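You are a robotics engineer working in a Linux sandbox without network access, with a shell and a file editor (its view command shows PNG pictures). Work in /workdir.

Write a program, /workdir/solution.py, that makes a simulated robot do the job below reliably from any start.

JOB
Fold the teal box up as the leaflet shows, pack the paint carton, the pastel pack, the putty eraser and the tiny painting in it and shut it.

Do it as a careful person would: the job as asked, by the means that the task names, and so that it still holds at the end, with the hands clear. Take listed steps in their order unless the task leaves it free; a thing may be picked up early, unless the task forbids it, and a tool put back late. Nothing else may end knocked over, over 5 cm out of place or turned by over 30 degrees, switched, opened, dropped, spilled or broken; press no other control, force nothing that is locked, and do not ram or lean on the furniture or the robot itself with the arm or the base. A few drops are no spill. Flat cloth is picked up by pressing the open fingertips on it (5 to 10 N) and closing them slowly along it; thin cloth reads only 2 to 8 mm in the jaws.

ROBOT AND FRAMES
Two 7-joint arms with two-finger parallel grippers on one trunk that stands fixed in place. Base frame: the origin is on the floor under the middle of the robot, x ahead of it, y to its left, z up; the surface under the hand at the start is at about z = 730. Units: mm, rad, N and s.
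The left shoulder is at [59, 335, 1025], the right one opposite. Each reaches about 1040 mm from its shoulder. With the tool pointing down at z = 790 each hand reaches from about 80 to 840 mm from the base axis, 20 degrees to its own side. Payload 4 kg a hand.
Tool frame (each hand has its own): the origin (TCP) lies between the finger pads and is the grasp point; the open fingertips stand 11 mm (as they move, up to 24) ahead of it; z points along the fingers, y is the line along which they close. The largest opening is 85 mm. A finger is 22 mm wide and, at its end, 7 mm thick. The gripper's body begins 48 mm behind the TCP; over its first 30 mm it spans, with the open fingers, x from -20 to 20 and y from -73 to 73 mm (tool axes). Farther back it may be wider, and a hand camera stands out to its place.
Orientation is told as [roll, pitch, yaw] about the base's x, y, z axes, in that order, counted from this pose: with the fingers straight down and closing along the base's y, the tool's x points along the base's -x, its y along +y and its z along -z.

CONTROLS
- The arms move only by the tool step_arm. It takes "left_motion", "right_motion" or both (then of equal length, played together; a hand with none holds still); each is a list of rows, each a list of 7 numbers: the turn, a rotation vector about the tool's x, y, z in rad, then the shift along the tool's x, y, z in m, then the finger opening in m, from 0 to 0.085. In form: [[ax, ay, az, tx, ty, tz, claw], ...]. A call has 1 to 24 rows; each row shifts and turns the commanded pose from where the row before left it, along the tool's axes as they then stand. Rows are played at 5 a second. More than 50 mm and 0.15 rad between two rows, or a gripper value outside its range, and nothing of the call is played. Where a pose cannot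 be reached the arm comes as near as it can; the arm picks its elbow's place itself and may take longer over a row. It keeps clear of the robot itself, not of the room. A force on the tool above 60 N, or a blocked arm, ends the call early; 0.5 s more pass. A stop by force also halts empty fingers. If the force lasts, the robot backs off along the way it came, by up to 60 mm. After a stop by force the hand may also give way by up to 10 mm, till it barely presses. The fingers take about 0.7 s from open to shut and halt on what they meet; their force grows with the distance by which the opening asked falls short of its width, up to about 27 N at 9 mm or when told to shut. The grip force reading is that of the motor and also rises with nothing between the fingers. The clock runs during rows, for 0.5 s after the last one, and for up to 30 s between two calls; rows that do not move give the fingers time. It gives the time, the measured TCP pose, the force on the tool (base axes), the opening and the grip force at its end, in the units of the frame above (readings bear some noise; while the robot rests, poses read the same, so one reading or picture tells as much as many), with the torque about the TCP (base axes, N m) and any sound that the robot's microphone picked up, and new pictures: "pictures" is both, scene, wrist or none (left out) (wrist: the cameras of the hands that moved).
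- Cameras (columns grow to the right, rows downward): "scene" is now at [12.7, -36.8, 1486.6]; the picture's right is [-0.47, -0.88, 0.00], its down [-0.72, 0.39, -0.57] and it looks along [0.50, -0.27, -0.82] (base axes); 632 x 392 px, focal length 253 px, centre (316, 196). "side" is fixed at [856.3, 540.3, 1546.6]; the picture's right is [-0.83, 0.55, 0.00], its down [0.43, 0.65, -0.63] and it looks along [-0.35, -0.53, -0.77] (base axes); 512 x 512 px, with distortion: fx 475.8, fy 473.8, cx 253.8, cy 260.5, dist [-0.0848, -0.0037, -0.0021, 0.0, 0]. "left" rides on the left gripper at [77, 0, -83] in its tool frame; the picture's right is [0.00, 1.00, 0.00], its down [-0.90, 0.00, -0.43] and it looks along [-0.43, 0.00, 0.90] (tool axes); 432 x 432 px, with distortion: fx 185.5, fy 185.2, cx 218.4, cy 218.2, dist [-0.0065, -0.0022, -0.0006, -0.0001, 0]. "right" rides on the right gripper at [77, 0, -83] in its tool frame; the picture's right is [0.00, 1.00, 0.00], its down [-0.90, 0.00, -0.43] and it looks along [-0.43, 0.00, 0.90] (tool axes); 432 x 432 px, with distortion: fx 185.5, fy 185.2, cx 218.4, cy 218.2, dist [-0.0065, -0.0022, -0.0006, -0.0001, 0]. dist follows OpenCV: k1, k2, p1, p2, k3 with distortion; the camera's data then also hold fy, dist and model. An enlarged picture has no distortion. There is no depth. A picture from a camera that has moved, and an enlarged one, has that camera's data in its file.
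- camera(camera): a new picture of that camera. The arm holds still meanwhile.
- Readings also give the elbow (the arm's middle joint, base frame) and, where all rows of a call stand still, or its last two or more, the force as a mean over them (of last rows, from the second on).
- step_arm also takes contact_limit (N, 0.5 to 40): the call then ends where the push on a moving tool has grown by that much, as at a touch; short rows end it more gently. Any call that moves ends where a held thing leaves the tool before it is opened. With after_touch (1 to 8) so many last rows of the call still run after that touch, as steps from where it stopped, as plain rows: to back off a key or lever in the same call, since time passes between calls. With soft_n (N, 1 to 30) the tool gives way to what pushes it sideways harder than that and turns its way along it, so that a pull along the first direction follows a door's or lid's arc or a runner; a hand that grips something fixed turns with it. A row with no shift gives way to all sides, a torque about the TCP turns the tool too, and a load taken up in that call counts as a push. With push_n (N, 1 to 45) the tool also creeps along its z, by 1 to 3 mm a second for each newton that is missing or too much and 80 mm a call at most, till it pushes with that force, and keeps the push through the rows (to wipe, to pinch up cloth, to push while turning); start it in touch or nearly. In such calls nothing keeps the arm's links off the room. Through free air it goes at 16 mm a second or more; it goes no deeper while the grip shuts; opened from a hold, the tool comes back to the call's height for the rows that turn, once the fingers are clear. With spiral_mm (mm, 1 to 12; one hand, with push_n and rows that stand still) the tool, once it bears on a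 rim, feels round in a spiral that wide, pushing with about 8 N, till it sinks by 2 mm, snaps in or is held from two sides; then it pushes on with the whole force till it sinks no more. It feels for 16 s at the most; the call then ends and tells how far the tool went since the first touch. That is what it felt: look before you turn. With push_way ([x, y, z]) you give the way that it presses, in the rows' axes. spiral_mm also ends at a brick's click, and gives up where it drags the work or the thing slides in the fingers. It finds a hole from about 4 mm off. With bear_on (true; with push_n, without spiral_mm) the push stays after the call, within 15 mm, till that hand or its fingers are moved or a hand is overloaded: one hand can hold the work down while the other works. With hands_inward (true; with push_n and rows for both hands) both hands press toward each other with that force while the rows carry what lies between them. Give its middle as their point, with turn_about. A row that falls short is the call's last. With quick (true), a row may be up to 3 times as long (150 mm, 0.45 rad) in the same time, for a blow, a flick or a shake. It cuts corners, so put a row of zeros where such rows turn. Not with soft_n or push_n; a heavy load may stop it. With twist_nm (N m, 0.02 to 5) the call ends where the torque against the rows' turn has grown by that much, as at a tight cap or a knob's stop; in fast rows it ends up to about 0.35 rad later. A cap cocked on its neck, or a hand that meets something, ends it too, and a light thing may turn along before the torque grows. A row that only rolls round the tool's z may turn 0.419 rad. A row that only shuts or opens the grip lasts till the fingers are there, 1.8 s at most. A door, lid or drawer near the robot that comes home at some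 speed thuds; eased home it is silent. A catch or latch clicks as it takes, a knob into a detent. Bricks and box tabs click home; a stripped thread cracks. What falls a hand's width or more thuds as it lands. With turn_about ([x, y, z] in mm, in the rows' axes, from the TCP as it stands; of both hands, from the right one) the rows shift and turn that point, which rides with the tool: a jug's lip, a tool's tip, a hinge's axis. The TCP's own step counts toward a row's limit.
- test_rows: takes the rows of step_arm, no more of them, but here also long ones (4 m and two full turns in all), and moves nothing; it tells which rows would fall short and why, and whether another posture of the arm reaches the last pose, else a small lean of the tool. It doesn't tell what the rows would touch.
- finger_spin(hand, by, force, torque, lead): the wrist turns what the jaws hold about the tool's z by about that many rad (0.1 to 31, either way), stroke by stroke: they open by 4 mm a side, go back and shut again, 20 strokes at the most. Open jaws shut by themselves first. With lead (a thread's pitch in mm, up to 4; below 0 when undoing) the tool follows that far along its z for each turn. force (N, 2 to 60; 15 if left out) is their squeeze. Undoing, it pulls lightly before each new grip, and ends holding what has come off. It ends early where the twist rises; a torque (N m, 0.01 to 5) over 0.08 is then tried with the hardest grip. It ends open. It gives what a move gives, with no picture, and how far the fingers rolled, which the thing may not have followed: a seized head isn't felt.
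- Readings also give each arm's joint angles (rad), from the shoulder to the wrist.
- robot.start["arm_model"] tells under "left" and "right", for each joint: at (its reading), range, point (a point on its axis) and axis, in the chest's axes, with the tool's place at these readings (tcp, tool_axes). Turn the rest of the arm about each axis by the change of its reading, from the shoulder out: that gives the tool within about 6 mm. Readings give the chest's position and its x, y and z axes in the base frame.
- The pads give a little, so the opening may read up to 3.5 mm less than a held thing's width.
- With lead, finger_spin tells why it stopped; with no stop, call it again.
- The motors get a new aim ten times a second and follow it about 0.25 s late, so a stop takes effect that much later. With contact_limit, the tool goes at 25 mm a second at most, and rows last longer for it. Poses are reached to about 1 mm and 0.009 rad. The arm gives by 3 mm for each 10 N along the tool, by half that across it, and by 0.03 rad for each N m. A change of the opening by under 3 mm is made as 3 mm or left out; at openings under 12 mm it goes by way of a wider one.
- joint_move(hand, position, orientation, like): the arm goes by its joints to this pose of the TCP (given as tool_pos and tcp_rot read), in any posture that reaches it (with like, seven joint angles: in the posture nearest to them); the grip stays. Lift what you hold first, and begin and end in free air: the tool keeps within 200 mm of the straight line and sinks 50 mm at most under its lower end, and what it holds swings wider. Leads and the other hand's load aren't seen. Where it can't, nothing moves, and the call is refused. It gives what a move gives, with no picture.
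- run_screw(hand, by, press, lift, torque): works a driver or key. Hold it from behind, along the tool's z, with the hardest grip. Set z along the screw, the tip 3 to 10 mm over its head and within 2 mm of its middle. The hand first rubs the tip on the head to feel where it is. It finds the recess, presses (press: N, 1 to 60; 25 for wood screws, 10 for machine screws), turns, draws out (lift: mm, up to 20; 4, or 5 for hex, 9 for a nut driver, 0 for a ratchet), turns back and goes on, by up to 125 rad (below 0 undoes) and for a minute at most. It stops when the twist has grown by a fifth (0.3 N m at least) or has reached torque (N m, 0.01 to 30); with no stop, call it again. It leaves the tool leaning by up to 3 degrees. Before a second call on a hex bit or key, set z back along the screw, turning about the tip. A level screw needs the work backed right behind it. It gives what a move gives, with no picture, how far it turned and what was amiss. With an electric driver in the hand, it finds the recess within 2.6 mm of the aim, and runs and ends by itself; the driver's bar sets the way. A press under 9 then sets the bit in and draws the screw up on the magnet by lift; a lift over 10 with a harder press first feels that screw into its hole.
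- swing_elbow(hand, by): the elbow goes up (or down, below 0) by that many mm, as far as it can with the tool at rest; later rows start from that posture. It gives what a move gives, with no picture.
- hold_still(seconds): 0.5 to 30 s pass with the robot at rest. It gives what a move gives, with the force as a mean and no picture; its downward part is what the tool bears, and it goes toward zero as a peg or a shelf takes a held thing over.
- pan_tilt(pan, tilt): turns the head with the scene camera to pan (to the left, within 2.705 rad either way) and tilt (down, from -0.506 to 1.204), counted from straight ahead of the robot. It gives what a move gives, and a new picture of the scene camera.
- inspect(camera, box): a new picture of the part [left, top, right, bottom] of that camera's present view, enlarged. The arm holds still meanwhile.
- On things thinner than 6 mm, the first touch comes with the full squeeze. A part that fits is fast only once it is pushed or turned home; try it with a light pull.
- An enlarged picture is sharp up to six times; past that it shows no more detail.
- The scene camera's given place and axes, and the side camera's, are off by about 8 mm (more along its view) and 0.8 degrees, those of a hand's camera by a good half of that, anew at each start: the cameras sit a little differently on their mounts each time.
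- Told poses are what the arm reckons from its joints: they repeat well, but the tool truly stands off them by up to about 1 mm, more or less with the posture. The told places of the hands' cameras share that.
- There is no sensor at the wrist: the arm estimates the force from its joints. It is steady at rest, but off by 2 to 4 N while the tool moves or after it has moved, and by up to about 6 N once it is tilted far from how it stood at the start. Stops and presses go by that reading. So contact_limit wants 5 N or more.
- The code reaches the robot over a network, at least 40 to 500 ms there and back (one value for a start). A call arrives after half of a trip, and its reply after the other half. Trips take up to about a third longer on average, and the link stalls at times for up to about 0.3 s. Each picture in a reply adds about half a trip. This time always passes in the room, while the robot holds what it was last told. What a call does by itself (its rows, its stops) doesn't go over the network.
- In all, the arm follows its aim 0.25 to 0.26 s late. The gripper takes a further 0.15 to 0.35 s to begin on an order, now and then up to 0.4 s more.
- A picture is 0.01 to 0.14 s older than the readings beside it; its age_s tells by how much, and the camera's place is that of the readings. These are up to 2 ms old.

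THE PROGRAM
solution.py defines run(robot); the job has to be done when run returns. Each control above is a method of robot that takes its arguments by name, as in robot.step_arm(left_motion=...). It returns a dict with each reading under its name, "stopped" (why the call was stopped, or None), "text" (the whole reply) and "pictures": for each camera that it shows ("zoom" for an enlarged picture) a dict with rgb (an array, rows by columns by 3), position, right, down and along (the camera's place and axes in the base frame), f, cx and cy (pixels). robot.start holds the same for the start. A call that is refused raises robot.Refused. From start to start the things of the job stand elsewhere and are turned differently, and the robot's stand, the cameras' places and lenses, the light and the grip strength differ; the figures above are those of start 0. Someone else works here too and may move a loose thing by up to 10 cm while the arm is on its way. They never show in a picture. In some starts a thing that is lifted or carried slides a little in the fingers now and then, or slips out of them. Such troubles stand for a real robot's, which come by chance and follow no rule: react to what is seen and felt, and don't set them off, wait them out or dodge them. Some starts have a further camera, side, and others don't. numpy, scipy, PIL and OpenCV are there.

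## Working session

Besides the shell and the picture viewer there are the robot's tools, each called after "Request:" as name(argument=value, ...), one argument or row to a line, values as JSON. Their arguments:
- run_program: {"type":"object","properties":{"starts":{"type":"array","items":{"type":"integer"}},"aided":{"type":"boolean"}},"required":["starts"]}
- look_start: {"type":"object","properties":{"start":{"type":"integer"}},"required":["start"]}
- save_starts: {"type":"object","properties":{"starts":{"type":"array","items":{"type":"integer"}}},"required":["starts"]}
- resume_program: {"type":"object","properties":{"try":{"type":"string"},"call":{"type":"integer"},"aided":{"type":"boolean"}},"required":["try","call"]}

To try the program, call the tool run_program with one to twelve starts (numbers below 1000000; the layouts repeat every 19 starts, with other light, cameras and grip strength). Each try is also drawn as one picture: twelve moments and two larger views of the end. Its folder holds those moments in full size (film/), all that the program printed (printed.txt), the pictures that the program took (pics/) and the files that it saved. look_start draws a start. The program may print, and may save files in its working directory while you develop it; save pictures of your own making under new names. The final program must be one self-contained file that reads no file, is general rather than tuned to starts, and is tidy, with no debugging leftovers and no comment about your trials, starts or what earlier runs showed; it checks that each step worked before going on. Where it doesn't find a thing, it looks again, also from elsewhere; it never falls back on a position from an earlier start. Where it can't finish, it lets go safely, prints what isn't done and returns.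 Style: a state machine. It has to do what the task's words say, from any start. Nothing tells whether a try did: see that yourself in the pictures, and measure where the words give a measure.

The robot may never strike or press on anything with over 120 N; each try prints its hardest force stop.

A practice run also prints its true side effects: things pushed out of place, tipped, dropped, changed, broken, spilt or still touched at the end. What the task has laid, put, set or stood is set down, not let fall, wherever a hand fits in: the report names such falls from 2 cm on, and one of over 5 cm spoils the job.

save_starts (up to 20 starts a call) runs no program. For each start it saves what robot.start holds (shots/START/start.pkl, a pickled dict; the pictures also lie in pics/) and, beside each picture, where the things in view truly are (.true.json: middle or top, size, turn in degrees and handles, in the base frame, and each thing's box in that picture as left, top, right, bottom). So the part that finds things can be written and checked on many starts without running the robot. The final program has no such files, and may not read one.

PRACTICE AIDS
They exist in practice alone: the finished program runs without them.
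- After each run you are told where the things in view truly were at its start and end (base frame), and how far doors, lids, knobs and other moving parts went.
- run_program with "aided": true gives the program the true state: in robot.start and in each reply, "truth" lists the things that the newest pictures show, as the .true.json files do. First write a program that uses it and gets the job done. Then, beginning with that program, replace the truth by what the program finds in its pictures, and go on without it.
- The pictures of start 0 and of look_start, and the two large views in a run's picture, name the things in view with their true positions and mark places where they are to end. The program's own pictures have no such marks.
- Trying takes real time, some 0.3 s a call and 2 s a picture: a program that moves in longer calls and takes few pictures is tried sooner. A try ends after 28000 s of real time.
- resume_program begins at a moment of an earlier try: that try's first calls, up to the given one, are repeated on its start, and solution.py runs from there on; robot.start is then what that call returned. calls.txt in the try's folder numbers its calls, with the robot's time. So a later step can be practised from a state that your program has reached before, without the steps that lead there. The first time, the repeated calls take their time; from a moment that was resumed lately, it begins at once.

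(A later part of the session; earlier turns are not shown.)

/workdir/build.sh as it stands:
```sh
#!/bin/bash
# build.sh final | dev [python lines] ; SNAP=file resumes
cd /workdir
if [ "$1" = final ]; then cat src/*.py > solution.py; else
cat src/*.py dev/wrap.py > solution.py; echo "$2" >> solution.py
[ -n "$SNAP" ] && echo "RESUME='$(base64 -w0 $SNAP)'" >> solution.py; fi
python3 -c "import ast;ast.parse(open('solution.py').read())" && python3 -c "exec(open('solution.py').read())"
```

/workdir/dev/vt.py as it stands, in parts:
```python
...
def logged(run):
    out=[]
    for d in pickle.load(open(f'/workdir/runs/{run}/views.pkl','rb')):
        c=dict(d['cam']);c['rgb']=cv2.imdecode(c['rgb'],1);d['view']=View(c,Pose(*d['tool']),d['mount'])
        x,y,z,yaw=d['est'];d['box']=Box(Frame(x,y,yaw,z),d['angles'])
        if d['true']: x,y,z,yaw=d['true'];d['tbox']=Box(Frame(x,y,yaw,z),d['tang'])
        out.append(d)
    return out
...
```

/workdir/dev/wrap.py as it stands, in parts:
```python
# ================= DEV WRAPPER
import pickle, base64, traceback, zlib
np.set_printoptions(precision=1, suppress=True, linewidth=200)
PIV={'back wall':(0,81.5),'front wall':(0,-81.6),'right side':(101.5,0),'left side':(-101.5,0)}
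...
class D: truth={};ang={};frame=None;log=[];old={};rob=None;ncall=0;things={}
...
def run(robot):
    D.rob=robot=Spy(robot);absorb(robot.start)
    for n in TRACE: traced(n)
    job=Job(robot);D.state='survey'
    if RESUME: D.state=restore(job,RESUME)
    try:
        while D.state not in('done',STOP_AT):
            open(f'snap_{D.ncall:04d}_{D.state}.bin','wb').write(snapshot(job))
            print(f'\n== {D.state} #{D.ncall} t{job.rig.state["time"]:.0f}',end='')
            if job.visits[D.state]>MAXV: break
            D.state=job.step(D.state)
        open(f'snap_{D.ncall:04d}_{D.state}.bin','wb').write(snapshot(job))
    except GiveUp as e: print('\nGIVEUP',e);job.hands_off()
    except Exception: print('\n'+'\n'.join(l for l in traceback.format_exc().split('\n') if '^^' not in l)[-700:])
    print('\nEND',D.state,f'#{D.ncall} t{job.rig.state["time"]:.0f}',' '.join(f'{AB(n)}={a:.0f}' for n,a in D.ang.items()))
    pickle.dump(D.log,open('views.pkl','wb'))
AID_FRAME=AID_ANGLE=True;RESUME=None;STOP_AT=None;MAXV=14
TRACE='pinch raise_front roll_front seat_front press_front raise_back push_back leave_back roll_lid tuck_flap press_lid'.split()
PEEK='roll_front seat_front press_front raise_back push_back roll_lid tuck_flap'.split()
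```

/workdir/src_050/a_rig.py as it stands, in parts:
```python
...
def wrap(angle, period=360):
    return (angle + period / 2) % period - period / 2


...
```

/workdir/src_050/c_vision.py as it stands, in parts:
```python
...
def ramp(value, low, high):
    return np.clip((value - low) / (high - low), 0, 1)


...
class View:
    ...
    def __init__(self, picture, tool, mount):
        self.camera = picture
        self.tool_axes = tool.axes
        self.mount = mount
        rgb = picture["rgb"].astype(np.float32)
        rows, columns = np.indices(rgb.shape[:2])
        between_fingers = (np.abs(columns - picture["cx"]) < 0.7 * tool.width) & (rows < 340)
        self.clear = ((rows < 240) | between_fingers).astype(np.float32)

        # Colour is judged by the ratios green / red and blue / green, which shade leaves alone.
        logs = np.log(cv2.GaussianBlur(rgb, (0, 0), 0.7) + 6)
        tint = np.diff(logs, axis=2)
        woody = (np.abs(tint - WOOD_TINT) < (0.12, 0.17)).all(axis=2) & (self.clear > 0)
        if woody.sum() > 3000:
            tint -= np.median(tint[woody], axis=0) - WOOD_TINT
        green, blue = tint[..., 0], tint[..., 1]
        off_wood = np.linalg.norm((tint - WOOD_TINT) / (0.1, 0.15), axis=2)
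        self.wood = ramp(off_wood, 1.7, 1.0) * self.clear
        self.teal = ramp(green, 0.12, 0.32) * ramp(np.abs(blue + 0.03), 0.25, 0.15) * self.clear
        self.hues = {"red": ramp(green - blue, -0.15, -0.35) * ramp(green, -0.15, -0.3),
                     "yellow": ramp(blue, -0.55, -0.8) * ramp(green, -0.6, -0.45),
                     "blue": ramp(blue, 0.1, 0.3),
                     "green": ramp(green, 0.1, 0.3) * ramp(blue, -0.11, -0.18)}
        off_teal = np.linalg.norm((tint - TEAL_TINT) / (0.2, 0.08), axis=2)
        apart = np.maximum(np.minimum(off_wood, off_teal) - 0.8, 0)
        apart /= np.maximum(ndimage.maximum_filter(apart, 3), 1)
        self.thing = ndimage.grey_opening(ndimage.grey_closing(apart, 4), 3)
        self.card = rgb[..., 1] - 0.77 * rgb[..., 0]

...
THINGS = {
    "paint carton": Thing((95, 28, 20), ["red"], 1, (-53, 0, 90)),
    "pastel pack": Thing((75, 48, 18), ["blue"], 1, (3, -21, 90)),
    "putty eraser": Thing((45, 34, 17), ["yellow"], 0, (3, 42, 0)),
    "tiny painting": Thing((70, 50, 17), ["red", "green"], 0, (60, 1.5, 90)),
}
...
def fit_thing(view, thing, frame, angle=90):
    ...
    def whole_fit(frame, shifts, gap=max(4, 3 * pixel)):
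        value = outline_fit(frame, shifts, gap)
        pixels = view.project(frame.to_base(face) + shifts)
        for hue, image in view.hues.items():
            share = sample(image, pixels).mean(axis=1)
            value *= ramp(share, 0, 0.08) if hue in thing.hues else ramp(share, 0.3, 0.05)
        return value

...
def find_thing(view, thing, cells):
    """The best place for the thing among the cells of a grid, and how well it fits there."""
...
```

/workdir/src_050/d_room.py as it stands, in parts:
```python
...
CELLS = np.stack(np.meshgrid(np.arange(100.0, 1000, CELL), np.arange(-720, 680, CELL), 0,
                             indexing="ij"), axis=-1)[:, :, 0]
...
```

```bash
cd /workdir && python3 - <<'E'
p='src/c_vision.py';s=open(p).read()
s=s.replace('''"green": ramp(green, 0.1, 0.3) * ramp(blue, -0.11, -0.18)}''','''"green": ramp(green, 0.05, 0.15) * ramp(blue, 0.05, 0)}''')
s=s.replace('''            value *= ramp(share, 0, 0.08) if hue in thing.hues else ramp(share, 0.3, 0.05)
''','''            if hue in thing.hues:
                value *= ramp(share, 0, 0.08)
            elif hue != "green":
                value *= ramp(share, 0.3, 0.05)
''')
s=s.replace("ndimage.maximum_filter(apart, 3)","ndimage.maximum_filter(apart, 5)")
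open(p,'w').write(s)
p='dev/wrap.py';s=open(p).read()
s=s.replace("import pickle, base64, traceback, zlib\n","""import pickle, base64, traceback, zlib, builtins
LOGF=[]
def print(*a,**k):
    if not LOGF: LOGF.append(open('log.txt','w'))
    builtins.print(*a,**k,file=LOGF[0],flush=True)
""")
s=s.replace("    pickle.dump(D.log,open('views.pkl','wb'))","""    pickle.dump(D.log,open('views.pkl','wb'))
    t=open('log.txt').read();builtins.print(t[t.rindex('\\nEND')+1:].strip(),'|',' '.join(f'{k}{v}' for k,v in job.visits.items()),'| stops',t.count('STOP '),'err' if 'File "' in t else '',*re.findall('GIVEUP.*',t))""")
open(p,'w').write(s)
E
cat > dev/t2.py <<'E'
import sys
exec(open('dev/vt.py').read())
for run in sys.argv[1:]:
  for d in logged(run):
    if d['hand']!=R or d['state'] not in ('survey','pack','pick','search') : continue
    v=d['view'];out=[];t0=time.time()
    for n,th in THINGS.items():
        f,q=find_thing(v,th,CELLS+Z*730);t=d['things'].get(n)
        if q>0.15: out.append(f"{n[:6]} {q:.2f}"+(f" e{np.linalg.norm(f.origin[:2]-t['centre'][:2]):.1f} {wrap(f.yaw-t['yaw'],180):.0f}" if t else ''))
    print(d['call'],d['state'],*out,sep=' | ')
E
python3 dev/t2.py 050_start38 | sed -n '1,12p;26,40p'; ./build.sh dev
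```

```text
350 | pack | paint  0.73 e3.5 -0 | pastel 0.61 e2.8 2 | tiny p 0.91 e1.8 2
352 | pick | paint  0.73 e1.8 0 | pastel 0.93 e1.1 0
366 | pack | paint  0.86 e2.0 0 | pastel 0.60 e2.2 3 | tiny p 0.90 e2.2 2
368 | pick | paint  0.28 e237.7 20 | pastel 0.88 e1.5 0 | putty  0.82 e0.5 0 | tiny p 0.42 e3.6 2
382 | pack | paint  0.88 e2.1 0 | pastel 0.87 e2.5 0 | tiny p 0.90 e1.4 2
384 | pick | putty  0.81 e2.5 1
398 | pack | paint  0.84 e1.8 0 | pastel 0.70 e4.5 0 | putty  0.64 e2.9 3 | tiny p 0.91 e2.1 2
400 | pick | paint  0.39 e273.0 -68 | pastel 0.22 e41.8 -90 | tiny p 0.85 e2.5 0
402 | search | paint  0.44 e8.1 -2 | pastel 0.57 e5.1 1 | putty  0.34 e2.9 1 | tiny p 0.87 e2.5 -1
404 | search | paint  0.40 e275.9 -70 | pastel 0.45 e4.3 0 | tiny p 0.83 e1.6 0
406 | search
408 | search | paint  0.62 e15.0 -2 | pastel 0.45 e30.6 6 | tiny p 0.87 e1.1 1
436 | search
438 | search | paint  0.70 e15.2 0 | pastel 0.51 e28.7 0 | tiny p 0.87 e1.4 0
440 | pick | paint  0.39 e272.8 -68 | pastel 0.34 e43.0 88 | tiny p 0.85 e2.5 1
454 | pack | paint  0.85 e1.6 0 | pastel 0.55 e5.0 1 | putty  0.57 e2.1 0 | tiny p 0.69 e2.1 0
```

Request:
run_program(
  starts=[39,40,41,49,50],
  aided=true,
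)

```text
start 39: the program ran to its end; ended at 975 s after 415 calls; force stops 1, the hardest at 60 N; side effects: none; picture: runs/051_start39/film.png
truly, at the start (base frame, mm): teal box middle [501.0, 121.0, 731.0], turned 147.0 degrees; paint carton middle [511.0, -327.0, 740.0], turned 153.0 degrees; teal box inside top [500.0, 120.0, 733.0], turned 147.0 degrees; pastel pack middle [509.0, -236.0, 739.0], turned -37.0 degrees; putty eraser middle [564.0, -136.0, 738.0], turned 138.0 degrees; tiny painting middle [748.0, -311.0, 738.0], turned -100.0 degrees; teal box front wall middle [559.0, 210.0, 731.0], turned to -0.0 degrees (shut 90.0, open 0.0); teal box wall top middle [573.0, 233.0, 731.0], turned to -0.0 degrees (shut 90.0, open 0.0); teal box inner wall middle [588.0, 256.0, 731.0], turned to -0.0 degrees (shut 90.0, open 0.0); teal box right side middle [396.0, 189.0, 731.0], turned to 0.0 degrees (shut 90.0, open 0.0); teal box left side middle [607.0, 53.0, 731.0], turned to 0.0 degrees (shut 90.0, open 0.0); teal box left lid wing middle [485.0, -117.0, 731.0], turned to 0.0 degrees (shut 90.0, open 0.0); teal box right front ear middle [454.0, 280.0, 731.0], turned to -0.0 degrees (shut 90.0, open 0.0); teal box back wall middle [444.0, 32.0, 731.0], turned to -0.0 degrees (shut 90.0, open 0.0); teal box left front ear middle [665.0, 144.0, 731.0], turned to -0.0 degrees (shut 90.0, open 0.0); teal box lid flap middle [338.0, -133.0, 731.0], turned to 0.0 degrees (shut 90.0, open 0.0)
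truly, at the end (base frame, mm): teal box middle [477.0, 41.0, 731.0], turned -5.0 degrees; paint carton middle [511.0, -327.0, 740.0], turned 153.0 degrees; teal box inside top [477.0, 43.0, 733.0], turned -5.0 degrees; pastel pack middle [509.0, -236.0, 739.0], turned -37.0 degrees; putty eraser middle [564.0, -136.0, 738.0], turned 138.0 degrees; tiny painting middle [748.0, -311.0, 738.0], turned -100.0 degrees; teal box lid flap middle [502.0, 343.0, 732.0], turned to 0.1 degrees (shut 90.0, open 0.0); teal box inner wall middle [469.0, -43.0, 780.0], turned to 67.4 degrees (shut 90.0, open 0.0); teal box wall top middle [467.0, -67.0, 774.0], turned to 50.9 degrees (shut 90.0, open 0.0); teal box left front ear middle [397.0, -32.0, 757.0], turned to 86.0 degrees (shut 90.0, open 0.0); teal box front wall middle [469.0, -54.0, 751.0], turned to 53.6 degrees (shut 90.0, open 0.0); teal box left side middle [375.0, 50.0, 756.0], turned to 88.0 degrees (shut 90.0, open 0.0); teal box lid middle [494.0, 247.0, 731.0], turned to -0.0 degrees (shut 90.0, open 0.0); teal box right front ear middle [543.0, -45.0, 757.0], turned to 86.0 degrees (shut 90.0, open 0.0); teal box left lid wing middle [379.0, 260.0, 732.0], turned to 1.1 degrees (shut 90.0, open 0.0); teal box right lid wing middle [609.0, 240.0, 732.0], turned to 0.5 degrees (shut 90.0, open 0.0)
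truly, parts that move: teal box front wall turns from 90 (shut) to 0 (open) degrees: -0 at the start, -0.2 to 90.8 on the way, 53.6 at the end; teal box wall top turns from 90 (shut) to 0 (open) degrees: -0 at the start, -0 to 94.9 on the way, 50.9 at the end; teal box inner wall turns from 90 (shut) to 0 (open) degrees: -0 at the start, -0 to 125.3 on the way, 67.4 at the end; teal box right side turns from 90 (shut) to 0 (open) degrees: 0 at the start, -0.1 to 142.2 on the way, 88 at the end; teal box left side turns from 90 (shut) to 0 (open) degrees: 0 at the start, -0.2 to 146.1 on the way, 88 at the end; teal box left lid wing turns from 90 (shut) to 0 (open) degrees: 0 at the start, 0 to 1.4 on the way, 1.1 at the end; teal box right front ear turns from 90 (shut) to 0 (open) degrees: -0 at the start, -17.3 to 143.4 on the way, 86 at the end; teal box back wall turns from 90 (shut) to 0 (open) degrees: -0 at the start, -2.2 to 2.8 on the way, 0 at the end
END front_wall #415 t975 FW=54 WT=51 IW=67 RS=88 LS=88 LWg=1 RFE=86 BW=0 LFE=86 FL=0 LID=-0 LBE=-13 RWg=0 RBE=-6 | survey5 place5 sides7 recover3 front_ears5 front_wall7 | stops 1  GIVEUP the box cannot be made out

start 40: the program ran to its end; ended at 1146 s after 492 calls; force stops 0; side effects: none; picture: runs/051_start40/film.png
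truly, at the start (base frame, mm): teal box middle [421.0, -7.0, 731.0], turned 25.0 degrees; paint carton middle [366.0, -389.0, 740.0], turned 125.0 degrees; teal box inside top [420.0, -5.0, 733.0], turned 25.0 degrees; pastel pack middle [494.0, -445.0, 739.0], turned 76.0 degrees; putty eraser middle [522.0, -294.0, 738.0], turned -139.0 degrees; tiny painting middle [671.0, -291.0, 738.0], turned -116.0 degrees; box leaflet middle [723.0, 19.0, 863.0], turned -84.0 degrees; teal box right front ear middle [581.0, -50.0, 731.0], turned to -0.0 degrees (shut 90.0, open 0.0); teal box right side middle [535.0, 47.0, 731.0], turned to 0.0 degrees (shut 90.0, open 0.0); teal box front wall middle [466.0, -102.0, 731.0], turned to -0.0 degrees (shut 90.0, open 0.0); teal box wall top middle [478.0, -127.0, 731.0], turned to -0.0 degrees (shut 90.0, open 0.0); teal box inner wall middle [490.0, -151.0, 731.0], turned to -0.0 degrees (shut 90.0, open 0.0); teal box right back ear middle [489.0, 142.0, 731.0], turned to 0.0 degrees (shut 90.0, open 0.0); teal box back wall middle [376.0, 89.0, 731.0], turned to -0.0 degrees (shut 90.0, open 0.0); teal box left front ear middle [354.0, -158.0, 731.0], turned to -0.0 degrees (shut 90.0, open 0.0); teal box left side middle [308.0, -61.0, 731.0], turned to 0.0 degrees (shut 90.0, open 0.0)
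truly, at the end (base frame, mm): teal box middle [421.0, -24.0, 731.0], turned 0.0 degrees; paint carton middle [367.0, -24.0, 743.0], turned 89.0 degrees; teal box inside top [421.0, -22.0, 733.0], turned 0.0 degrees; pastel pack middle [423.0, -43.0, 742.0], turned 90.0 degrees; putty eraser middle [425.0, 18.0, 741.0], turned 180.0 degrees; tiny painting middle [480.0, -23.0, 741.0], turned -90.0 degrees; teal box wall top middle [421.0, -102.0, 780.0], turned to 89.2 degrees (shut 90.0, open 0.0); teal box front wall middle [421.0, -106.0, 756.0], turned to 89.4 degrees (shut 90.0, open 0.0); teal box inner wall middle [421.0, -98.0, 756.0], turned to 90.0 degrees (shut 90.0, open 0.0); teal box lid flap middle [421.0, -94.0, 757.0], turned to 86.1 degrees (shut 90.0, open 0.0); teal box left front ear middle [349.0, -102.0, 756.0], turned to 89.6 degrees (shut 90.0, open 0.0); teal box right front ear middle [494.0, -102.0, 756.0], turned to 89.6 degrees (shut 90.0, open 0.0); teal box lid middle [421.0, -17.0, 778.0], turned to 93.5 degrees (shut 90.0, open 0.0); teal box left lid wing middle [326.0, -19.0, 760.0], turned to 93.3 degrees (shut 90.0, open 0.0); teal box left side middle [320.0, -23.0, 756.0], turned to 89.4 degrees (shut 90.0, open 0.0); teal box right lid wing middle [517.0, -20.0, 760.0], turned to 93.1 degrees (shut 90.0, open 0.0)
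truly, parts that move: teal box right front ear turns from 90 (shut) to 0 (open) degrees: -0 at the start, -19.3 to 144.1 on the way, 89.6 at the end; teal box right side turns from 90 (shut) to 0 (open) degrees: 0 at the start, 0 to 143 on the way, 89.4 at the end; teal box front wall turns from 90 (shut) to 0 (open) degrees: -0 at the start, -0.2 to 90.6 on the way, 89.4 at the end; teal box wall top turns from 90 (shut) to 0 (open) degrees: -0 at the start, -0 to 91.4 on the way, 89.2 at the end; teal box inner wall turns from 90 (shut) to 0 (open) degrees: -0 at the start, -0 to 123.2 on the way, 90 at the end; teal box right back ear turns from 90 (shut) to 0 (open) degrees: 0 at the start, -19.3 to 147.5 on the way, 89.4 at the end; teal box back wall turns from 90 (shut) to 0 (open) degrees: -0 at the start, -2.2 to 90.6 on the way, 87.4 at the end; teal box left front ear turns from 90 (shut) to 0 (open) degrees: -0 at the start, -27.9 to 147.5 on the way, 89.6 at the end
END done #492 t1146 RFE=90 RS=89 FW=89 WT=89 IW=90 RBE=89 BW=87 LFE=90 LS=89 RWg=93 FL=86 LID=94 LWg=93 LBE=89 | survey1 place3 sides5 front_ears5 front_wall4 back_ears3 wings6 flap2 back_wall2 pack5 pick4 put4 shut2 | stops 0

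start 41: the program ran to its end; ended at 1170 s after 478 calls; force stops 1, the hardest at 60 N; side effects: none; picture: runs/051_start41/film.png
truly, at the start (base frame, mm): teal box middle [451.0, 8.0, 731.0], turned 24.0 degrees; paint carton middle [358.0, -314.0, 740.0], turned 36.0 degrees; teal box inside top [450.0, 9.0, 733.0], turned 24.0 degrees; pastel pack middle [459.0, -351.0, 739.0], turned -179.0 degrees; putty eraser middle [597.0, -217.0, 738.0], turned 115.0 degrees; tiny painting middle [627.0, -385.0, 738.0], turned -68.0 degrees; teal box left side middle [336.0, -43.0, 731.0], turned to 0.0 degrees (shut 90.0, open 0.0); teal box left back ear middle [293.0, 53.0, 731.0], turned to 0.0 degrees (shut 90.0, open 0.0); teal box back wall middle [408.0, 104.0, 731.0], turned to -0.0 degrees (shut 90.0, open 0.0); teal box left front ear middle [380.0, -141.0, 731.0], turned to -0.0 degrees (shut 90.0, open 0.0); teal box front wall middle [494.0, -89.0, 731.0], turned to -0.0 degrees (shut 90.0, open 0.0); teal box wall top middle [505.0, -114.0, 731.0], turned to -0.0 degrees (shut 90.0, open 0.0); teal box inner wall middle [516.0, -138.0, 731.0], turned to -0.0 degrees (shut 90.0, open 0.0); teal box left lid wing middle [260.0, 152.0, 731.0], turned to 0.0 degrees (shut 90.0, open 0.0); teal box right side middle [566.0, 59.0, 731.0], turned to 0.0 degrees (shut 90.0, open 0.0); teal box lid middle [367.0, 196.0, 731.0], turned to 0.0 degrees (shut 90.0, open 0.0)
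truly, at the end (base frame, mm): teal box middle [492.0, 80.0, 731.0], turned 1.0 degrees; paint carton middle [440.0, 79.0, 743.0], turned -90.0 degrees; teal box inside top [492.0, 81.0, 733.0], turned 1.0 degrees; pastel pack middle [499.0, 61.0, 742.0], turned 90.0 degrees; putty eraser middle [496.0, 122.0, 741.0], turned 180.0 degrees; tiny painting middle [555.0, 84.0, 741.0], turned -90.0 degrees; teal box wall top middle [493.0, 1.0, 780.0], turned to 87.6 degrees (shut 90.0, open 0.0); teal box front wall middle [493.0, -2.0, 756.0], turned to 89.4 degrees (shut 90.0, open 0.0); teal box inner wall middle [493.0, 5.0, 756.0], turned to 91.5 degrees (shut 90.0, open 0.0); teal box lid flap middle [493.0, 9.0, 757.0], turned to 86.2 degrees (shut 90.0, open 0.0); teal box left front ear middle [420.0, 1.0, 756.0], turned to 89.6 degrees (shut 90.0, open 0.0); teal box right front ear middle [565.0, 2.0, 756.0], turned to 89.6 degrees (shut 90.0, open 0.0); teal box lid middle [492.0, 87.0, 778.0], turned to 93.5 degrees (shut 90.0, open 0.0); teal box left lid wing middle [396.0, 83.0, 760.0], turned to 93.4 degrees (shut 90.0, open 0.0); teal box left side middle [390.0, 79.0, 756.0], turned to 89.4 degrees (shut 90.0, open 0.0); teal box right lid wing middle [588.0, 85.0, 760.0], turned to 92.0 degrees (shut 90.0, open 0.0)
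truly, parts that move: teal box left side turns from 90 (shut) to 0 (open) degrees: 0 at the start, 0 to 146.6 on the way, 89.4 at the end; teal box left back ear turns from 90 (shut) to 0 (open) degrees: 0 at the start, -27.9 to 148.3 on the way, 89.4 at the end; teal box back wall turns from 90 (shut) to 0 (open) degrees: -0 at the start, -2.1 to 90.6 on the way, 87.4 at the end; teal box left front ear turns from 90 (shut) to 0 (open) degrees: -0 at the start, -27.9 to 147 on the way, 89.6 at the end; teal box front wall turns from 90 (shut) to 0 (open) degrees: -0 at the start, -0.2 to 90.6 on the way, 89.4 at the end; teal box wall top turns from 90 (shut) to 0 (open) degrees: -0 at the start, -0 to 89.9 on the way, 87.6 at the end; teal box inner wall turns from 90 (shut) to 0 (open) degrees: -0 at the start, -0 to 121.9 on the way, 91.5 at the end; teal box left lid wing turns from 90 (shut) to 0 (open) degrees: 0 at the start, 0 to 157.3 on the way, 93.4 at the end
END done #478 t1170 LS=89 LBE=89 BW=87 LFE=90 FW=89 WT=88 IW=92 LWg=94 RS=89 LID=94 RWg=92 FL=86 RBE=89 RFE=90 | survey1 place3 sides6 recover1 front_ears5 front_wall4 back_ears3 wings5 flap2 back_wall2 pack5 pick4 put4 shut1 | stops 1

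start 49: the program ran to its end; ended at 1201 s after 484 calls; force stops 0; side effects: none; picture: runs/051_start49/film.png
truly, at the start (base frame, mm): teal box middle [397.0, 15.0, 731.0], turned -2.0 degrees; paint carton middle [353.0, -354.0, 740.0], turned -177.0 degrees; teal box inside top [397.0, 16.0, 733.0], turned -2.0 degrees; pastel pack middle [300.0, -237.0, 739.0], turned 62.0 degrees; putty eraser middle [406.0, -223.0, 738.0], turned -170.0 degrees; tiny painting middle [624.0, -405.0, 738.0], turned 60.0 degrees; teal box front wall middle [393.0, -91.0, 731.0], turned to -0.0 degrees (shut 90.0, open 0.0); teal box wall top middle [392.0, -118.0, 731.0], turned to -0.0 degrees (shut 90.0, open 0.0); teal box inner wall middle [391.0, -145.0, 731.0], turned to -0.0 degrees (shut 90.0, open 0.0); teal box left front ear middle [267.0, -88.0, 731.0], turned to -0.0 degrees (shut 90.0, open 0.0); teal box left side middle [271.0, 19.0, 731.0], turned to 0.0 degrees (shut 90.0, open 0.0); teal box right front ear middle [518.0, -97.0, 731.0], turned to -0.0 degrees (shut 90.0, open 0.0); teal box right side middle [523.0, 10.0, 731.0], turned to 0.0 degrees (shut 90.0, open 0.0); teal box back wall middle [401.0, 120.0, 731.0], turned to -0.0 degrees (shut 90.0, open 0.0); teal box left back ear middle [276.0, 125.0, 731.0], turned to 0.0 degrees (shut 90.0, open 0.0); box leaflet middle [679.0, -93.0, 863.0], turned -94.0 degrees
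truly, at the end (base frame, mm): teal box middle [383.0, 51.0, 731.0], turned 0.0 degrees; paint carton middle [331.0, 50.0, 743.0], turned 90.0 degrees; teal box inside top [383.0, 52.0, 733.0], turned 0.0 degrees; pastel pack middle [389.0, 30.0, 742.0], turned 90.0 degrees; putty eraser middle [387.0, 92.0, 741.0], turned -179.0 degrees; tiny painting middle [445.0, 54.0, 741.0], turned 90.0 degrees; teal box back wall middle [383.0, 133.0, 756.0], turned to 87.5 degrees (shut 90.0, open 0.0); teal box left back ear middle [308.0, 129.0, 756.0], turned to 89.4 degrees (shut 90.0, open 0.0); teal box lid middle [383.0, 58.0, 777.0], turned to 94.3 degrees (shut 90.0, open 0.0); teal box right back ear middle [457.0, 129.0, 756.0], turned to 89.4 degrees (shut 90.0, open 0.0); teal box left lid wing middle [286.0, 55.0, 759.0], turned to 91.0 degrees (shut 90.0, open 0.0); teal box left side middle [281.0, 51.0, 756.0], turned to 89.5 degrees (shut 90.0, open 0.0); teal box right lid wing middle [479.0, 55.0, 759.0], turned to 92.4 degrees (shut 90.0, open 0.0); teal box right side middle [485.0, 51.0, 756.0], turned to 89.5 degrees (shut 90.0, open 0.0); teal box wall top middle [383.0, -28.0, 780.0], turned to 86.2 degrees (shut 90.0, open 0.0); teal box lid flap middle [383.0, -20.0, 755.0], turned to 84.8 degrees (shut 90.0, open 0.0)
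truly, parts that move: teal box front wall turns from 90 (shut) to 0 (open) degrees: -0 at the start, -0.2 to 90.7 on the way, 89.4 at the end; teal box wall top turns from 90 (shut) to 0 (open) degrees: -0 at the start, -0 to 89.9 on the way, 86.2 at the end; teal box inner wall turns from 90 (shut) to 0 (open) degrees: -0 at the start, -0 to 125.3 on the way, 93.4 at the end; teal box left front ear turns from 90 (shut) to 0 (open) degrees: -0 at the start, -27.9 to 145.3 on the way, 89.6 at the end; teal box left side turns from 90 (shut) to 0 (open) degrees: 0 at the start, 0 to 146.6 on the way, 89.5 at the end; teal box right front ear turns from 90 (shut) to 0 (open) degrees: -0 at the start, -21.5 to 144.6 on the way, 89.6 at the end; teal box right side turns from 90 (shut) to 0 (open) degrees: 0 at the start, 0 to 143.8 on the way, 89.5 at the end; teal box back wall turns from 90 (shut) to 0 (open) degrees: -0 at the start, -0.2 to 90.5 on the way, 87.5 at the end
END shut #484 t1201 FW=89 WT=86 IW=93 LFE=90 LS=90 RFE=90 RS=90 BW=88 LBE=89 FL=85 RWg=92 LID=94 LWg=91 RBE=89 | survey1 place2 sides6 front_ears5 front_wall4 back_ears3 wings6 flap2 back_wall2 pack5 pick4 put4 shut2 | stops 0  GIVEUP the box cannot be made out

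start 50: the program ran to its end; ended at 350 s after 150 calls; force stops 0; side effects: set box is still touched; picture: runs/051_start50/film.png
truly, at the start (base frame, mm): teal box middle [488.0, 54.0, 731.0], turned 36.0 degrees; paint carton middle [444.0, -352.0, 740.0], turned 66.0 degrees; teal box inside top [487.0, 56.0, 733.0], turned 36.0 degrees; pastel pack middle [637.0, -286.0, 739.0], turned -89.0 degrees; putty eraser middle [371.0, -162.0, 738.0], turned 95.0 degrees; tiny painting middle [467.0, -244.0, 738.0], turned -116.0 degrees; teal box right side middle [589.0, 129.0, 731.0], turned to 0.0 degrees (shut 90.0, open 0.0); teal box front wall middle [551.0, -31.0, 731.0], turned to -0.0 degrees (shut 90.0, open 0.0); teal box right front ear middle [653.0, 43.0, 731.0], turned to -0.0 degrees (shut 90.0, open 0.0); teal box back wall middle [425.0, 139.0, 731.0], turned to -0.0 degrees (shut 90.0, open 0.0); teal box right back ear middle [526.0, 214.0, 731.0], turned to 0.0 degrees (shut 90.0, open 0.0); teal box wall top middle [567.0, -53.0, 731.0], turned to -0.0 degrees (shut 90.0, open 0.0); teal box inner wall middle [583.0, -74.0, 731.0], turned to -0.0 degrees (shut 90.0, open 0.0); teal box left side middle [387.0, -20.0, 731.0], turned to 0.0 degrees (shut 90.0, open 0.0); box leaflet middle [826.0, 63.0, 863.0], turned -103.0 degrees; teal box left front ear middle [451.0, -107.0, 731.0], turned to -0.0 degrees (shut 90.0, open 0.0)
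truly, at the end (base frame, mm): teal box middle [478.0, 73.0, 731.0], turned 0.0 degrees; paint carton middle [444.0, -352.0, 740.0], turned 66.0 degrees; teal box inside top [478.0, 75.0, 733.0], turned 0.0 degrees; pastel pack middle [637.0, -286.0, 739.0], turned -89.0 degrees; putty eraser middle [371.0, -162.0, 738.0], turned 95.0 degrees; tiny painting middle [467.0, -244.0, 738.0], turned -116.0 degrees; teal box back wall middle [478.0, 179.0, 731.0], turned to 0.3 degrees (shut 90.0, open 0.0); teal box right back ear middle [582.0, 179.0, 755.0], turned to -1.1 degrees (shut 90.0, open 0.0); teal box right side middle [582.0, 73.0, 755.0], turned to 84.5 degrees (shut 90.0, open 0.0); teal box left side middle [376.0, 72.0, 756.0], turned to 88.2 degrees (shut 90.0, open 0.0); teal box left back ear middle [367.0, 176.0, 755.0], turned to -17.5 degrees (shut 90.0, open 0.0); teal box lid middle [477.0, 279.0, 732.0], turned to -0.2 degrees (shut 90.0, open 0.0); teal box right front ear middle [553.0, -7.0, 758.0], turned to 86.1 degrees (shut 90.0, open 0.0); teal box front wall middle [479.0, -33.0, 732.0], turned to 0.1 degrees (shut 90.0, open 0.0); teal box wall top middle [479.0, -60.0, 732.0], turned to -0.0 degrees (shut 90.0, open 0.0); teal box right lid wing middle [592.0, 283.0, 732.0], turned to 0.0 degrees (shut 90.0, open 0.0)
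truly, parts that move: teal box right side turns from 90 (shut) to 0 (open) degrees: 0 at the start, -0.1 to 141.5 on the way, 84.5 at the end; teal box front wall turns from 90 (shut) to 0 (open) degrees: -0 at the start, -0 to 0.3 on the way, 0.1 at the end; teal box right front ear turns from 90 (shut) to 0 (open) degrees: -0 at the start, -14.4 to 144.7 on the way, 86.1 at the end; teal box back wall turns from 90 (shut) to 0 (open) degrees: -0 at the start, -0 to 0.3 on the way, 0.3 at the end; teal box right back ear turns from 90 (shut) to 0 (open) degrees: 0 at the start, -14.4 to 0.2 on the way, -1.1 at the end; teal box wall top turns from 90 (shut) to 0 (open) degrees: -0 at the start, -0 to -0 on the way, -0 at the end; teal box inner wall turns from 90 (shut) to 0 (open) degrees: -0 at the start, -0 to -0 on the way, -0 at the end; teal box left side turns from 90 (shut) to 0 (open) degrees: 0 at the start, 0 to 148.3 on the way, 88.2 at the end
END front_ears #150 t350 RS=84 FW=0 RFE=86 BW=0 RBE=-1 WT=-0 IW=-0 LS=88 LFE=-18 RWg=0 FL=0 LID=-0 LWg=0 LBE=-18 | survey1 place3 sides7 front_ears3 | stops 0 err
```

```bash
cd /workdir; cut -c1-230 runs/051_start39/log.txt | grep -v "^$" | head -120
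```

```text
== survey #0 t0
== survey #10 t27
== survey #20 t42
== survey #30 t58 <paint  q0.89 e[ 0.9 -0.6] -1> <pastel q0.86 e[1.9 0.8] 0> <putty  q0.85 e[0.4 0.3] 0> <tiny p q0.83 e[-1.1  0.9] 4>
== place #60 t127
  #70 FAIL sh 0.04 mv [0. 0.] err [-45.6  44.2] -58.7 |  |
== survey #70 t163 <paint  q0.87 e[ 0.2 -0.4] -0> <pastel q0.88 e[1.8 0.1] 2> <putty  q0.85 e[0. 0.] 0> <tiny p q0.84 e[-1.6  0.3] 2>
== place #98 t225
  #108 sh 0.99 mv [ 28.5 -25.1] err [0.4 1.1] -0.5 |  |
== place #108 t254
  #117 sh 1.00 mv [3.3 8.2] err [-0.3  1.4] -0.2 |  |
== place #117 t276
  #126 sh 1.00 mv [0.6 1.1] err [-0.2  1.7] -0.2 |  |
== place #126 t297
== sides #126 t297
  #129 sh 0.94 mv [-0.1  1. ] err [-0.4  2.7] -0.1 |  |
  #133 sh 0.94 mv [0.1 0.2] err [-0.3  2.7] -0.1 |  |
   lift (4.8,0.1 F-1,2) (-0.8,0.1 F5,2) (-1.5,0.1 F10,1) (-2.2,1.1 F14,-0) (-2.5,1.7 F16,-0) (-2.8,1.7 F18,-0) (-35.0,45.3 F8,9)
  #144 sh 0.96 mv [0.2 0.8] err [-0.1  2.5] 0.1 | RS=34 | RS 31/34
== sides #144 t334
  #153 sh 0.95 mv [0.1 0.5] err [-0.   2.5] 0.1 | RS=85 RFE=-6 RBE=-6 | RS 84/85 RFE -4/-6 RBE -7/-6
== sides #153 t368
  #160 sh 0.96 mv [0. 0.] err [-0.1  2.8] 0.0 |  |
  #164 sh 0.97 mv [0.5 0.1] err [0.  2.5] 0.1 |  |
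   STOP 170 stopped in row 2 (right hand): the force on the tool passed its limit at 60 N (the readings are from after the stop); the commanded pose is now the me
== recover #170 t397
  #178 sh 0.95 mv [5.6 2.1] err [-0.3  2.3] -0.0 |  | LS 2/0?
== sides #178 t414
  #181 sh 0.96 mv [ 0.4 -0. ] err [0.1 2.3] 0.1 |  |
  #185 sh 0.97 mv [0.5 0.2] err [0.3 2.4] -0.1 |  |
   lift (4.1,-0.1 F1,1) (-0.3,-0.2 F6,8) (-0.6,-0.1 F11,9) (-3.7,-0.1 F13,9) (-5.5,-0.1 F15,10) (-8.5,0.0 F15,10) (-46.5,39.3 F-2,1)
  #196 sh 0.96 mv [9.3 3. ] err [-0.6  2.8] 0.0 |  | LS 2/0
== sides #196 t446
   lift (5.3,0.1 F0,1) (-0.8,0.1 F6,6) (-0.8,0.2 F13,11) (-0.9,0.2 F17,12) (-1.2,0.1 F19,13) (-38.3,38.4 F5,2)
  #206 sh 0.96 mv [3.5 0.7] err [-0.2  2.5] -0.1 | LS=36 | LS 35/36
== sides #206 t466
  #215 sh 0.95 mv [0.9 0.5] err [-0.4  2.8] -0.2 | LS=87 LFE=-13 LBE=-13 | LS 86/87 LFE -12/-13 LBE -14/-13
== sides #215 t496
== front_ears #215 t496
  #222 sh 0.87 mv [-6.2 -3.8] err [-1.4  0.7] 0.0 |  |
  #226 sh 0.86 mv [0. 0.] err [-1.6  1. ] 0.2 |  |
  #235 sh 0.87 mv [ 0.6 -0.4] err [-1.6  0.6] -0.0 | RS=78 RFE=85 | RS 78/78 RFE 86/85
== front_ears #235 t552
  #244 sh 0.87 mv [-0.2 -0.3] err [-1.7  0.9] 0.0 | RS=85 | RS 85/85
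== front_ears #244 t574
  #253 sh 0.90 mv [ 0.5 -0.1] err [-1.6  0.8] 0.1 | LS=80 LFE=85 | LS 80/80 LFE 86/85
== front_ears #253 t606
  #262 sh 0.90 mv [ 0.4 -0.3] err [-1.7  0.9] -0.1 | LS=87 | LS 87/87
== front_ears #262 t628
== front_wall #262 t628
   lift (6.0,0.5 F-1,1) (-0.7,0.4 F5,5) (-1.4,0.3 F10,7) (-2.0,0.4 F14,8) (-2.2,0.4 F16,9) (-2.8,0.4 F17,9) (-55.0,45.9 F2,18)
  #275 sh 0.89 mv [0.7 1.6] err [-1.5  1.1] 0.1 | WT=2 | IW 40/-0?
== front_wall #275 t651
        pinch #280 l [ 1.1 49.   9. ] F[-0.5  1.  40.2] w86 el516 | r [   1.  -137.1   13.1] F[ 1.7 -2.7  1.7] w3 el-75 | 
  raise_front #284 l [ 1.1 48.9  9. ] F[-0.4  0.9 40.5] w86 el516 | r [  1.  -99.4 124.6] F[1.3 1.3 0.5] w50 el-8 | 
  #286 sh 0.91 mv [ 0.1 -0.5] err [-1.5  0.8] 0.2 | FW=34 | FW 40/34 IW 40/-0?
== front_wall #286 t677
   roll_front #293 l [ 1.1 49.1  9. ] F[-0.2  0.6 40.2] w86 el516 | r [ 47.1 -77.1  21.3] F[ 2.  -1.4 12.7] w13 el-43 | FW=90 WT=48 IW=124 RS=87 RFE=90 LFE=90 [ 1.9 -1.2]
   NOTE 298 left hand out of reach, approached as far as the arm can: row 18 (row 18: the arm would meet the other arm; short by 19.0 mm and 0.0 rad)
== recover #298 t709
   NOTE 303 heard: thud
  #307 sh 0.83 mv [-16.1   8.3] err [-1.6  0.9] 0.1 | FW=52 WT=33 IW=73 RS=85 LS=86 RFE=85 LFE=85 | FW 63/52
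== front_wall #307 t730
  #310 sh 0.66 mv [0.1 0.5] err [-1.5  1.5] 0.1 |  |
  #314 sh 0.68 mv [0.3 1.4] err [-1.6  2.8] 0.2 |  |
   roll_front #321 l [ 0.9 49.3  8.8] F[-2.9  2.1 38.9] w86 el514 | r [ 48.4 -76.1  25.5] F[ 4.7 -0.4 15.5] w35 el-32 | FW=91 WT=67 IW=97 RS=88 LS=88 RFE=92 LFE=92 [ 2.  -2.8]
   NOTE 326 left hand out of reach, approached as far as the arm can: row 17 (row 17: the arm would meet the other arm; short by 10.0 mm and 0.0 rad)
== recover #326 t773
  #335 sh 0.86 mv [ -0.5 -24.5] err [-1.6  1.3] 0.0 | FW=52 WT=41 IW=73 RS=85 RFE=85 LFE=85 | FW 67/52
== front_wall #335 t800
  #338 sh 0.67 mv [-0.1 -0.7] err [-1.7  0.6] 0.1 |  |
  #342 sh 0.57 mv [ 0.2 -1.7] err [-1.7 -1.7] 0.2 |  |
   roll_front #349 l [-1.9 52.7  8.9] F[-2.9  0.3 39.5] w86 el506 | r [ 48.9 -76.4  27.7] F[-0.6 -3.4 20. ] w33 el-50 | FW=91 WT=72 IW=98 RS=88 RFE=92 LFE=92 [2.5 2.1]
   seat_front #363 l [-58.4 -78.4  88.7] F[-2.3 -1.2  1. ] w0 el112 | r [ 49.1 -75.2  89. ] F[1.9 0.6 0.4] w30 el-67 | FW=53 WT=52 IW=64 RS=86 RFE=85 LFE=85 [ 6.  -2.1]
  #367 sh 0.66 mv [ 6.9 -1.1] err [0.8 1. ] 0.7 |  | FW 45/53
== front_wall #367 t878
  #370 sh 0.56 mv [0.1 0.2] err [0.9 1.2] 0.7 |  |
  #374 FAIL sh 0.49 mv [0. 0.] err [0.9 1.2] 0.7 |  |
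  #376 FAIL sh 0.44 mv [0. 0.] err [0.9 1.2] 0.7 |  |
  #378 sh 0.57 mv [0.6 2.9] err [1.5 4.1] 0.6 |  |
   roll_front #386 l [-1.5 47.5  8.8] F[-3.6  0.8 38.3] w86 el490 | r [ 45.6 -67.   26.7] F[-1.2 11.9 17.5] w28 el-44 | FW=86 WT=69 IW=73 RS=89 RFE=89 LFE=89 [-1.3 -4.6]
   seat_front #400 l [-60.4 -77.6  40.3] F[1.  0.3 1.4] w0 el78 | r [ 47.1 -79.2  79.7] F[2.1 0.4 0.5] w30 el-61 | FW=54 WT=51 IW=67 RFE=86 LFE=86 [  1.3 -50. ]
  #404 sh 0.75 mv [  0.8 -48.8] err [-0.6  1.1] 0.3 |  | FW 26/54
== front_wall #404 t960
  #407 FAIL sh 0.52 mv [0. 0.] err [-0.6  1.1] 0.3 |  |
  #409 FAIL sh 0.48 mv [0. 0.] err [-0.5  1.2] 0.3 |  |
  #411 FAIL sh 0.52 mv [0. 0.] err [-0.5  1.3] 0.3 |  |
GIVEUP the box cannot be made out
END front_wall #415 t975 FW=54 WT=51 IW=67 RS=88 LS=88 LWg=1 RFE=86 BW=0 LFE=86 FL=0 LID=-0 LBE=-13 RWg=0 RBE=-6
```

```bash
cd /workdir && tail -14 runs/051_start50/log.txt | cut -c1-200; echo; for s in 40 49; do echo "-- $s"; sed -n '/== shut/,$p' runs/051_start$s/log.txt | cut -c1-200| grep -v "^$"; done; echo -- 41; grep -B4 -A8 STOP runs/051_start41/log.txt | cut -c1-200| grep -v "^$"
```

```text
== front_ears #150 t350
Traceback (most recent call last):
  File "solution.py", line 1791, in run
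    D.state=job.step(D.state)
  File "solution.py", line 1346, in step
    return getattr(self, state)()
  File "solution.py", line 1513, in front_ears
    self.folder.bend(R, side, down(90), 55, self.overbend(side + " again", 93, 110), 5)
  File "solution.py", line 1417, in overbend
    if name in self.bend_to and self.angles[name] > 55:
KeyError: 'right side again'


END front_ears #150 t350 RS=84 FW=0 RFE=86 BW=0 RBE=-1 WT=-0 IW=-0 LS=88 LFE=-18 RWg=0 FL=0 LID=-0 LWg=0 LBE=-18

-- 40
== shut #417 t981
    push_back #422 l [ 0.1 83.5 57.7] F[3.2 2.7 1.3] w0 el651 | r [ -0.3 -93.4  37.6] F[-1.8 -0.4 -1.8] w0 el-146 | RBE=90 BW=90 LID=3 [-0.6 -0.7]
     roll_lid #425 l [-0.7 48.3 58.9] F[1.6 2.6 0.6] w83 el422 | r [ -0.1 -94.   37.4] F[-1.9 -1.3 -2.6] w0 el-146 | WT=90 IW=90 RBE=93 LID=63 LBE=93 [-0.6 -2.1]
  #430 sh 0.82 mv [-1.5 -9.9] err [-1.   2.4] -0.1 | RBE=91 LID=66 LBE=91 | LID 66/66
    tuck_flap #441 l [ 0.6 46.8 45.9] F[1.6 0.7 4.1] w78 el321 | r [ -0.3 -91.8  55.8] F[-0.9  3.  -0.7] w0 el-74 | BW=88 FL=89 LID=90 [ 1.9 -0.5]
    press_lid #447 l [  0.3  66.5 104.9] F[ 0.9 -0.4 -1. ] w78 el356 | r [  0.4 -55.6 108. ] F[-3.6  1.3 -2.7] w0 el-74 | 
  #450 FAIL sh 0.60 mv [0. 0.] err [-1.8  0.4] 0.1 | FL=86 LID=94 |
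  #452 FAIL sh 0.69 mv [0. 0.] err [-1.8  0.6] -0.0 |  |
  #454 sh 0.56 mv [-12.    0.7] err [-13.7   1.3] 0.0 |  | LID 34/94
== shut #455 t1065
    push_back #460 l [ 0.8 83.5 58. ] F[2.4 0.6 2.2] w0 el643 | r [  0.5 -92.9  37.8] F[-1.2  1.4 -2. ] w0 el-179 |  [13.8  0.1]
     roll_lid #463 l [-0.3 48.3 58.6] F[ 0.5 -0.6 -0.3] w82 el400 | r [  0.5 -92.9  37.8] F[-2.   1.4 -2.8] w0 el-179 |  [13.5  0.1]
  #468 FAIL sh 0.40 mv [0. 0.] err [-13.6  -0.1] 0.2 |  |
  #470 FAIL sh 0.42 mv [0. 0.] err [-13.6  -0.1] 0.2 |  |
  #472 sh 0.56 mv [14.2  2.1] err [0.7 2. ] -0.6 |  | LID 86/94
    tuck_flap #482 l [ 1.1 46.6 44.2] F[ 1.6 -1.4 -0.3] w79 el322 | r [  0.1 -91.1  54.8] F[-0.9  2.5 -1.6] w0 el-107 |  [-0.7 -2. ]
    press_lid #488 l [  0.6  66.  104.3] F[ 0.7 -0.5 -1.3] w79 el357 | r [  0.2 -55.2 108.7] F[-1.4  2.4 -1.9] w0 el-106 | 
  #491 sh 0.62 mv [ 0. -1.] err [0.7 0.9] 0.2 |  | LID 88/94
END done #492 t1146 RFE=90 RS=89 FW=89 WT=89 IW=90 RBE=89 BW=87 LFE=90 LS=89 RWg=93 FL=86 LID=94 LWg=93 LBE=89
-- 49
== shut #424 t1064
    push_back #429 l [-0.7 82.9 59.4] F[ 1.  -2.   1.2] w0 el700 | r [ -0.  -93.2  37.8] F[-0.1  0.1 -1.7] w0 el-140 | BW=87 LID=22 RBE=89 [-1.7  0.3]
     roll_lid #432 l [-0.5 47.7 58.3] F[-0.3 -0.4  2.7] w82 el536 | r [  0.2 -93.   38. ] F[ 0.1 -1.6 -0.2] w0 el-140 | BW=90 LBE=90 LID=69 [-2.   0.6]
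  #437 sh 0.84 mv [-3.2  1.3] err [-1.2  1.2] -0.1 |  | LID 72/69
    tuck_flap #449 l [-0.2 45.9 45.7] F[ 0.1 -1.1  4.1] w78 el432 | r [ -0.5 -93.9  54. ] F[0.4 1.2 1.4] w0 el-66 | WT=87 IW=92 BW=87 FL=88 LID=92 [ 0.9 -1.4]
    press_lid #455 l [ -0.1  65.3 105.2] F[ 0.3 -0.8  3.1] w78 el463 | r [  0.  -54.6 109.2] F[-0.1 -0.7  0. ] w0 el-75 | 
  #458 FAIL sh 0.59 mv [0. 0.] err [-0.8  1.3] -0.1 | FL=85 LID=94 |
  #460 FAIL sh 0.70 mv [0. 0.] err [-0.6  1.2] -0.2 |  |
  #462 sh 0.63 mv [-12.7   0.1] err [-13.3   1.4] 0.2 |  | LID 36/94
== shut #463 t1157
    push_back #468 l [ 0.7 82.1 57.8] F[ 1.2 -3.5  0. ] w0 el698 | r [  1.1 -93.6  38. ] F[-0.7  1.7 -1.6] w0 el-215 |  [13.5  0.1]
     roll_lid #471 l [ 0.2 47.8 58.4] F[ 0.7 -1.8  0.3] w82 el544 | r [  1.  -93.9  38. ] F[-1.1 -0.4 -0.6] w0 el-215 |  [12.5 -0.2]
  #476 FAIL sh 0.40 mv [0. 0.] err [-12.3   0.2] -0.2 |  |
  #478 FAIL sh 0.43 mv [0. 0.] err [-12.3   0.4] -0.2 |  |
  #480 FAIL sh 0.43 mv [0. 0.] err [-12.3   0.4] -0.2 |  |
GIVEUP the box cannot be made out
END shut #484 t1201 FW=89 WT=86 IW=93 LFE=90 LS=90 RFE=90 RS=90 BW=88 LBE=89 FL=85 RWg=92 LID=94 LWg=91 RBE=89
-- 41
  #74 sh 0.95 mv [0.4 0.4] err [0.1 0.5] -0.0 | RS=84 | RS 83/84 RFE -0/-1 RBE -0/-1
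== sides #74 t183
  #81 sh 0.96 mv [0.3 0.3] err [0.4 0.5] -0.0 |  |
  #85 sh 0.97 mv [0.4 0.3] err [0.6 0.5] 0.3 |  |
   STOP 93 stopped in row 3 (right hand): the force on the tool passed its limit at 60 N (the readings are from after the stop); the commanded pose is now the me
== recover #93 t216
  #101 sh 0.95 mv [8.  2.1] err [0.2 0.2] 0.1 |  | LS 2/0?
== sides #101 t233
  #104 sh 0.96 mv [0.3 0.1] err [0.5 0.3] 0.2 |  |
  #108 sh 0.97 mv [0.3 0.2] err [0.5 0.4] 0.1 |  |
   lift (6.0,0.0 F-1,-1) (0.1,0.3 F8,6) (-0.7,0.1 F14,6) (-1.9,0.1 F15,7) (-2.7,0.0 F16,8) (-3.0,0.0 F17,8) (-39.7,39.3 F5,-0)
  #119 sh 0.96 mv [7.4 2.4] err [-0.1  0. ] 0.1 | LS=35 | LS 34/35
```

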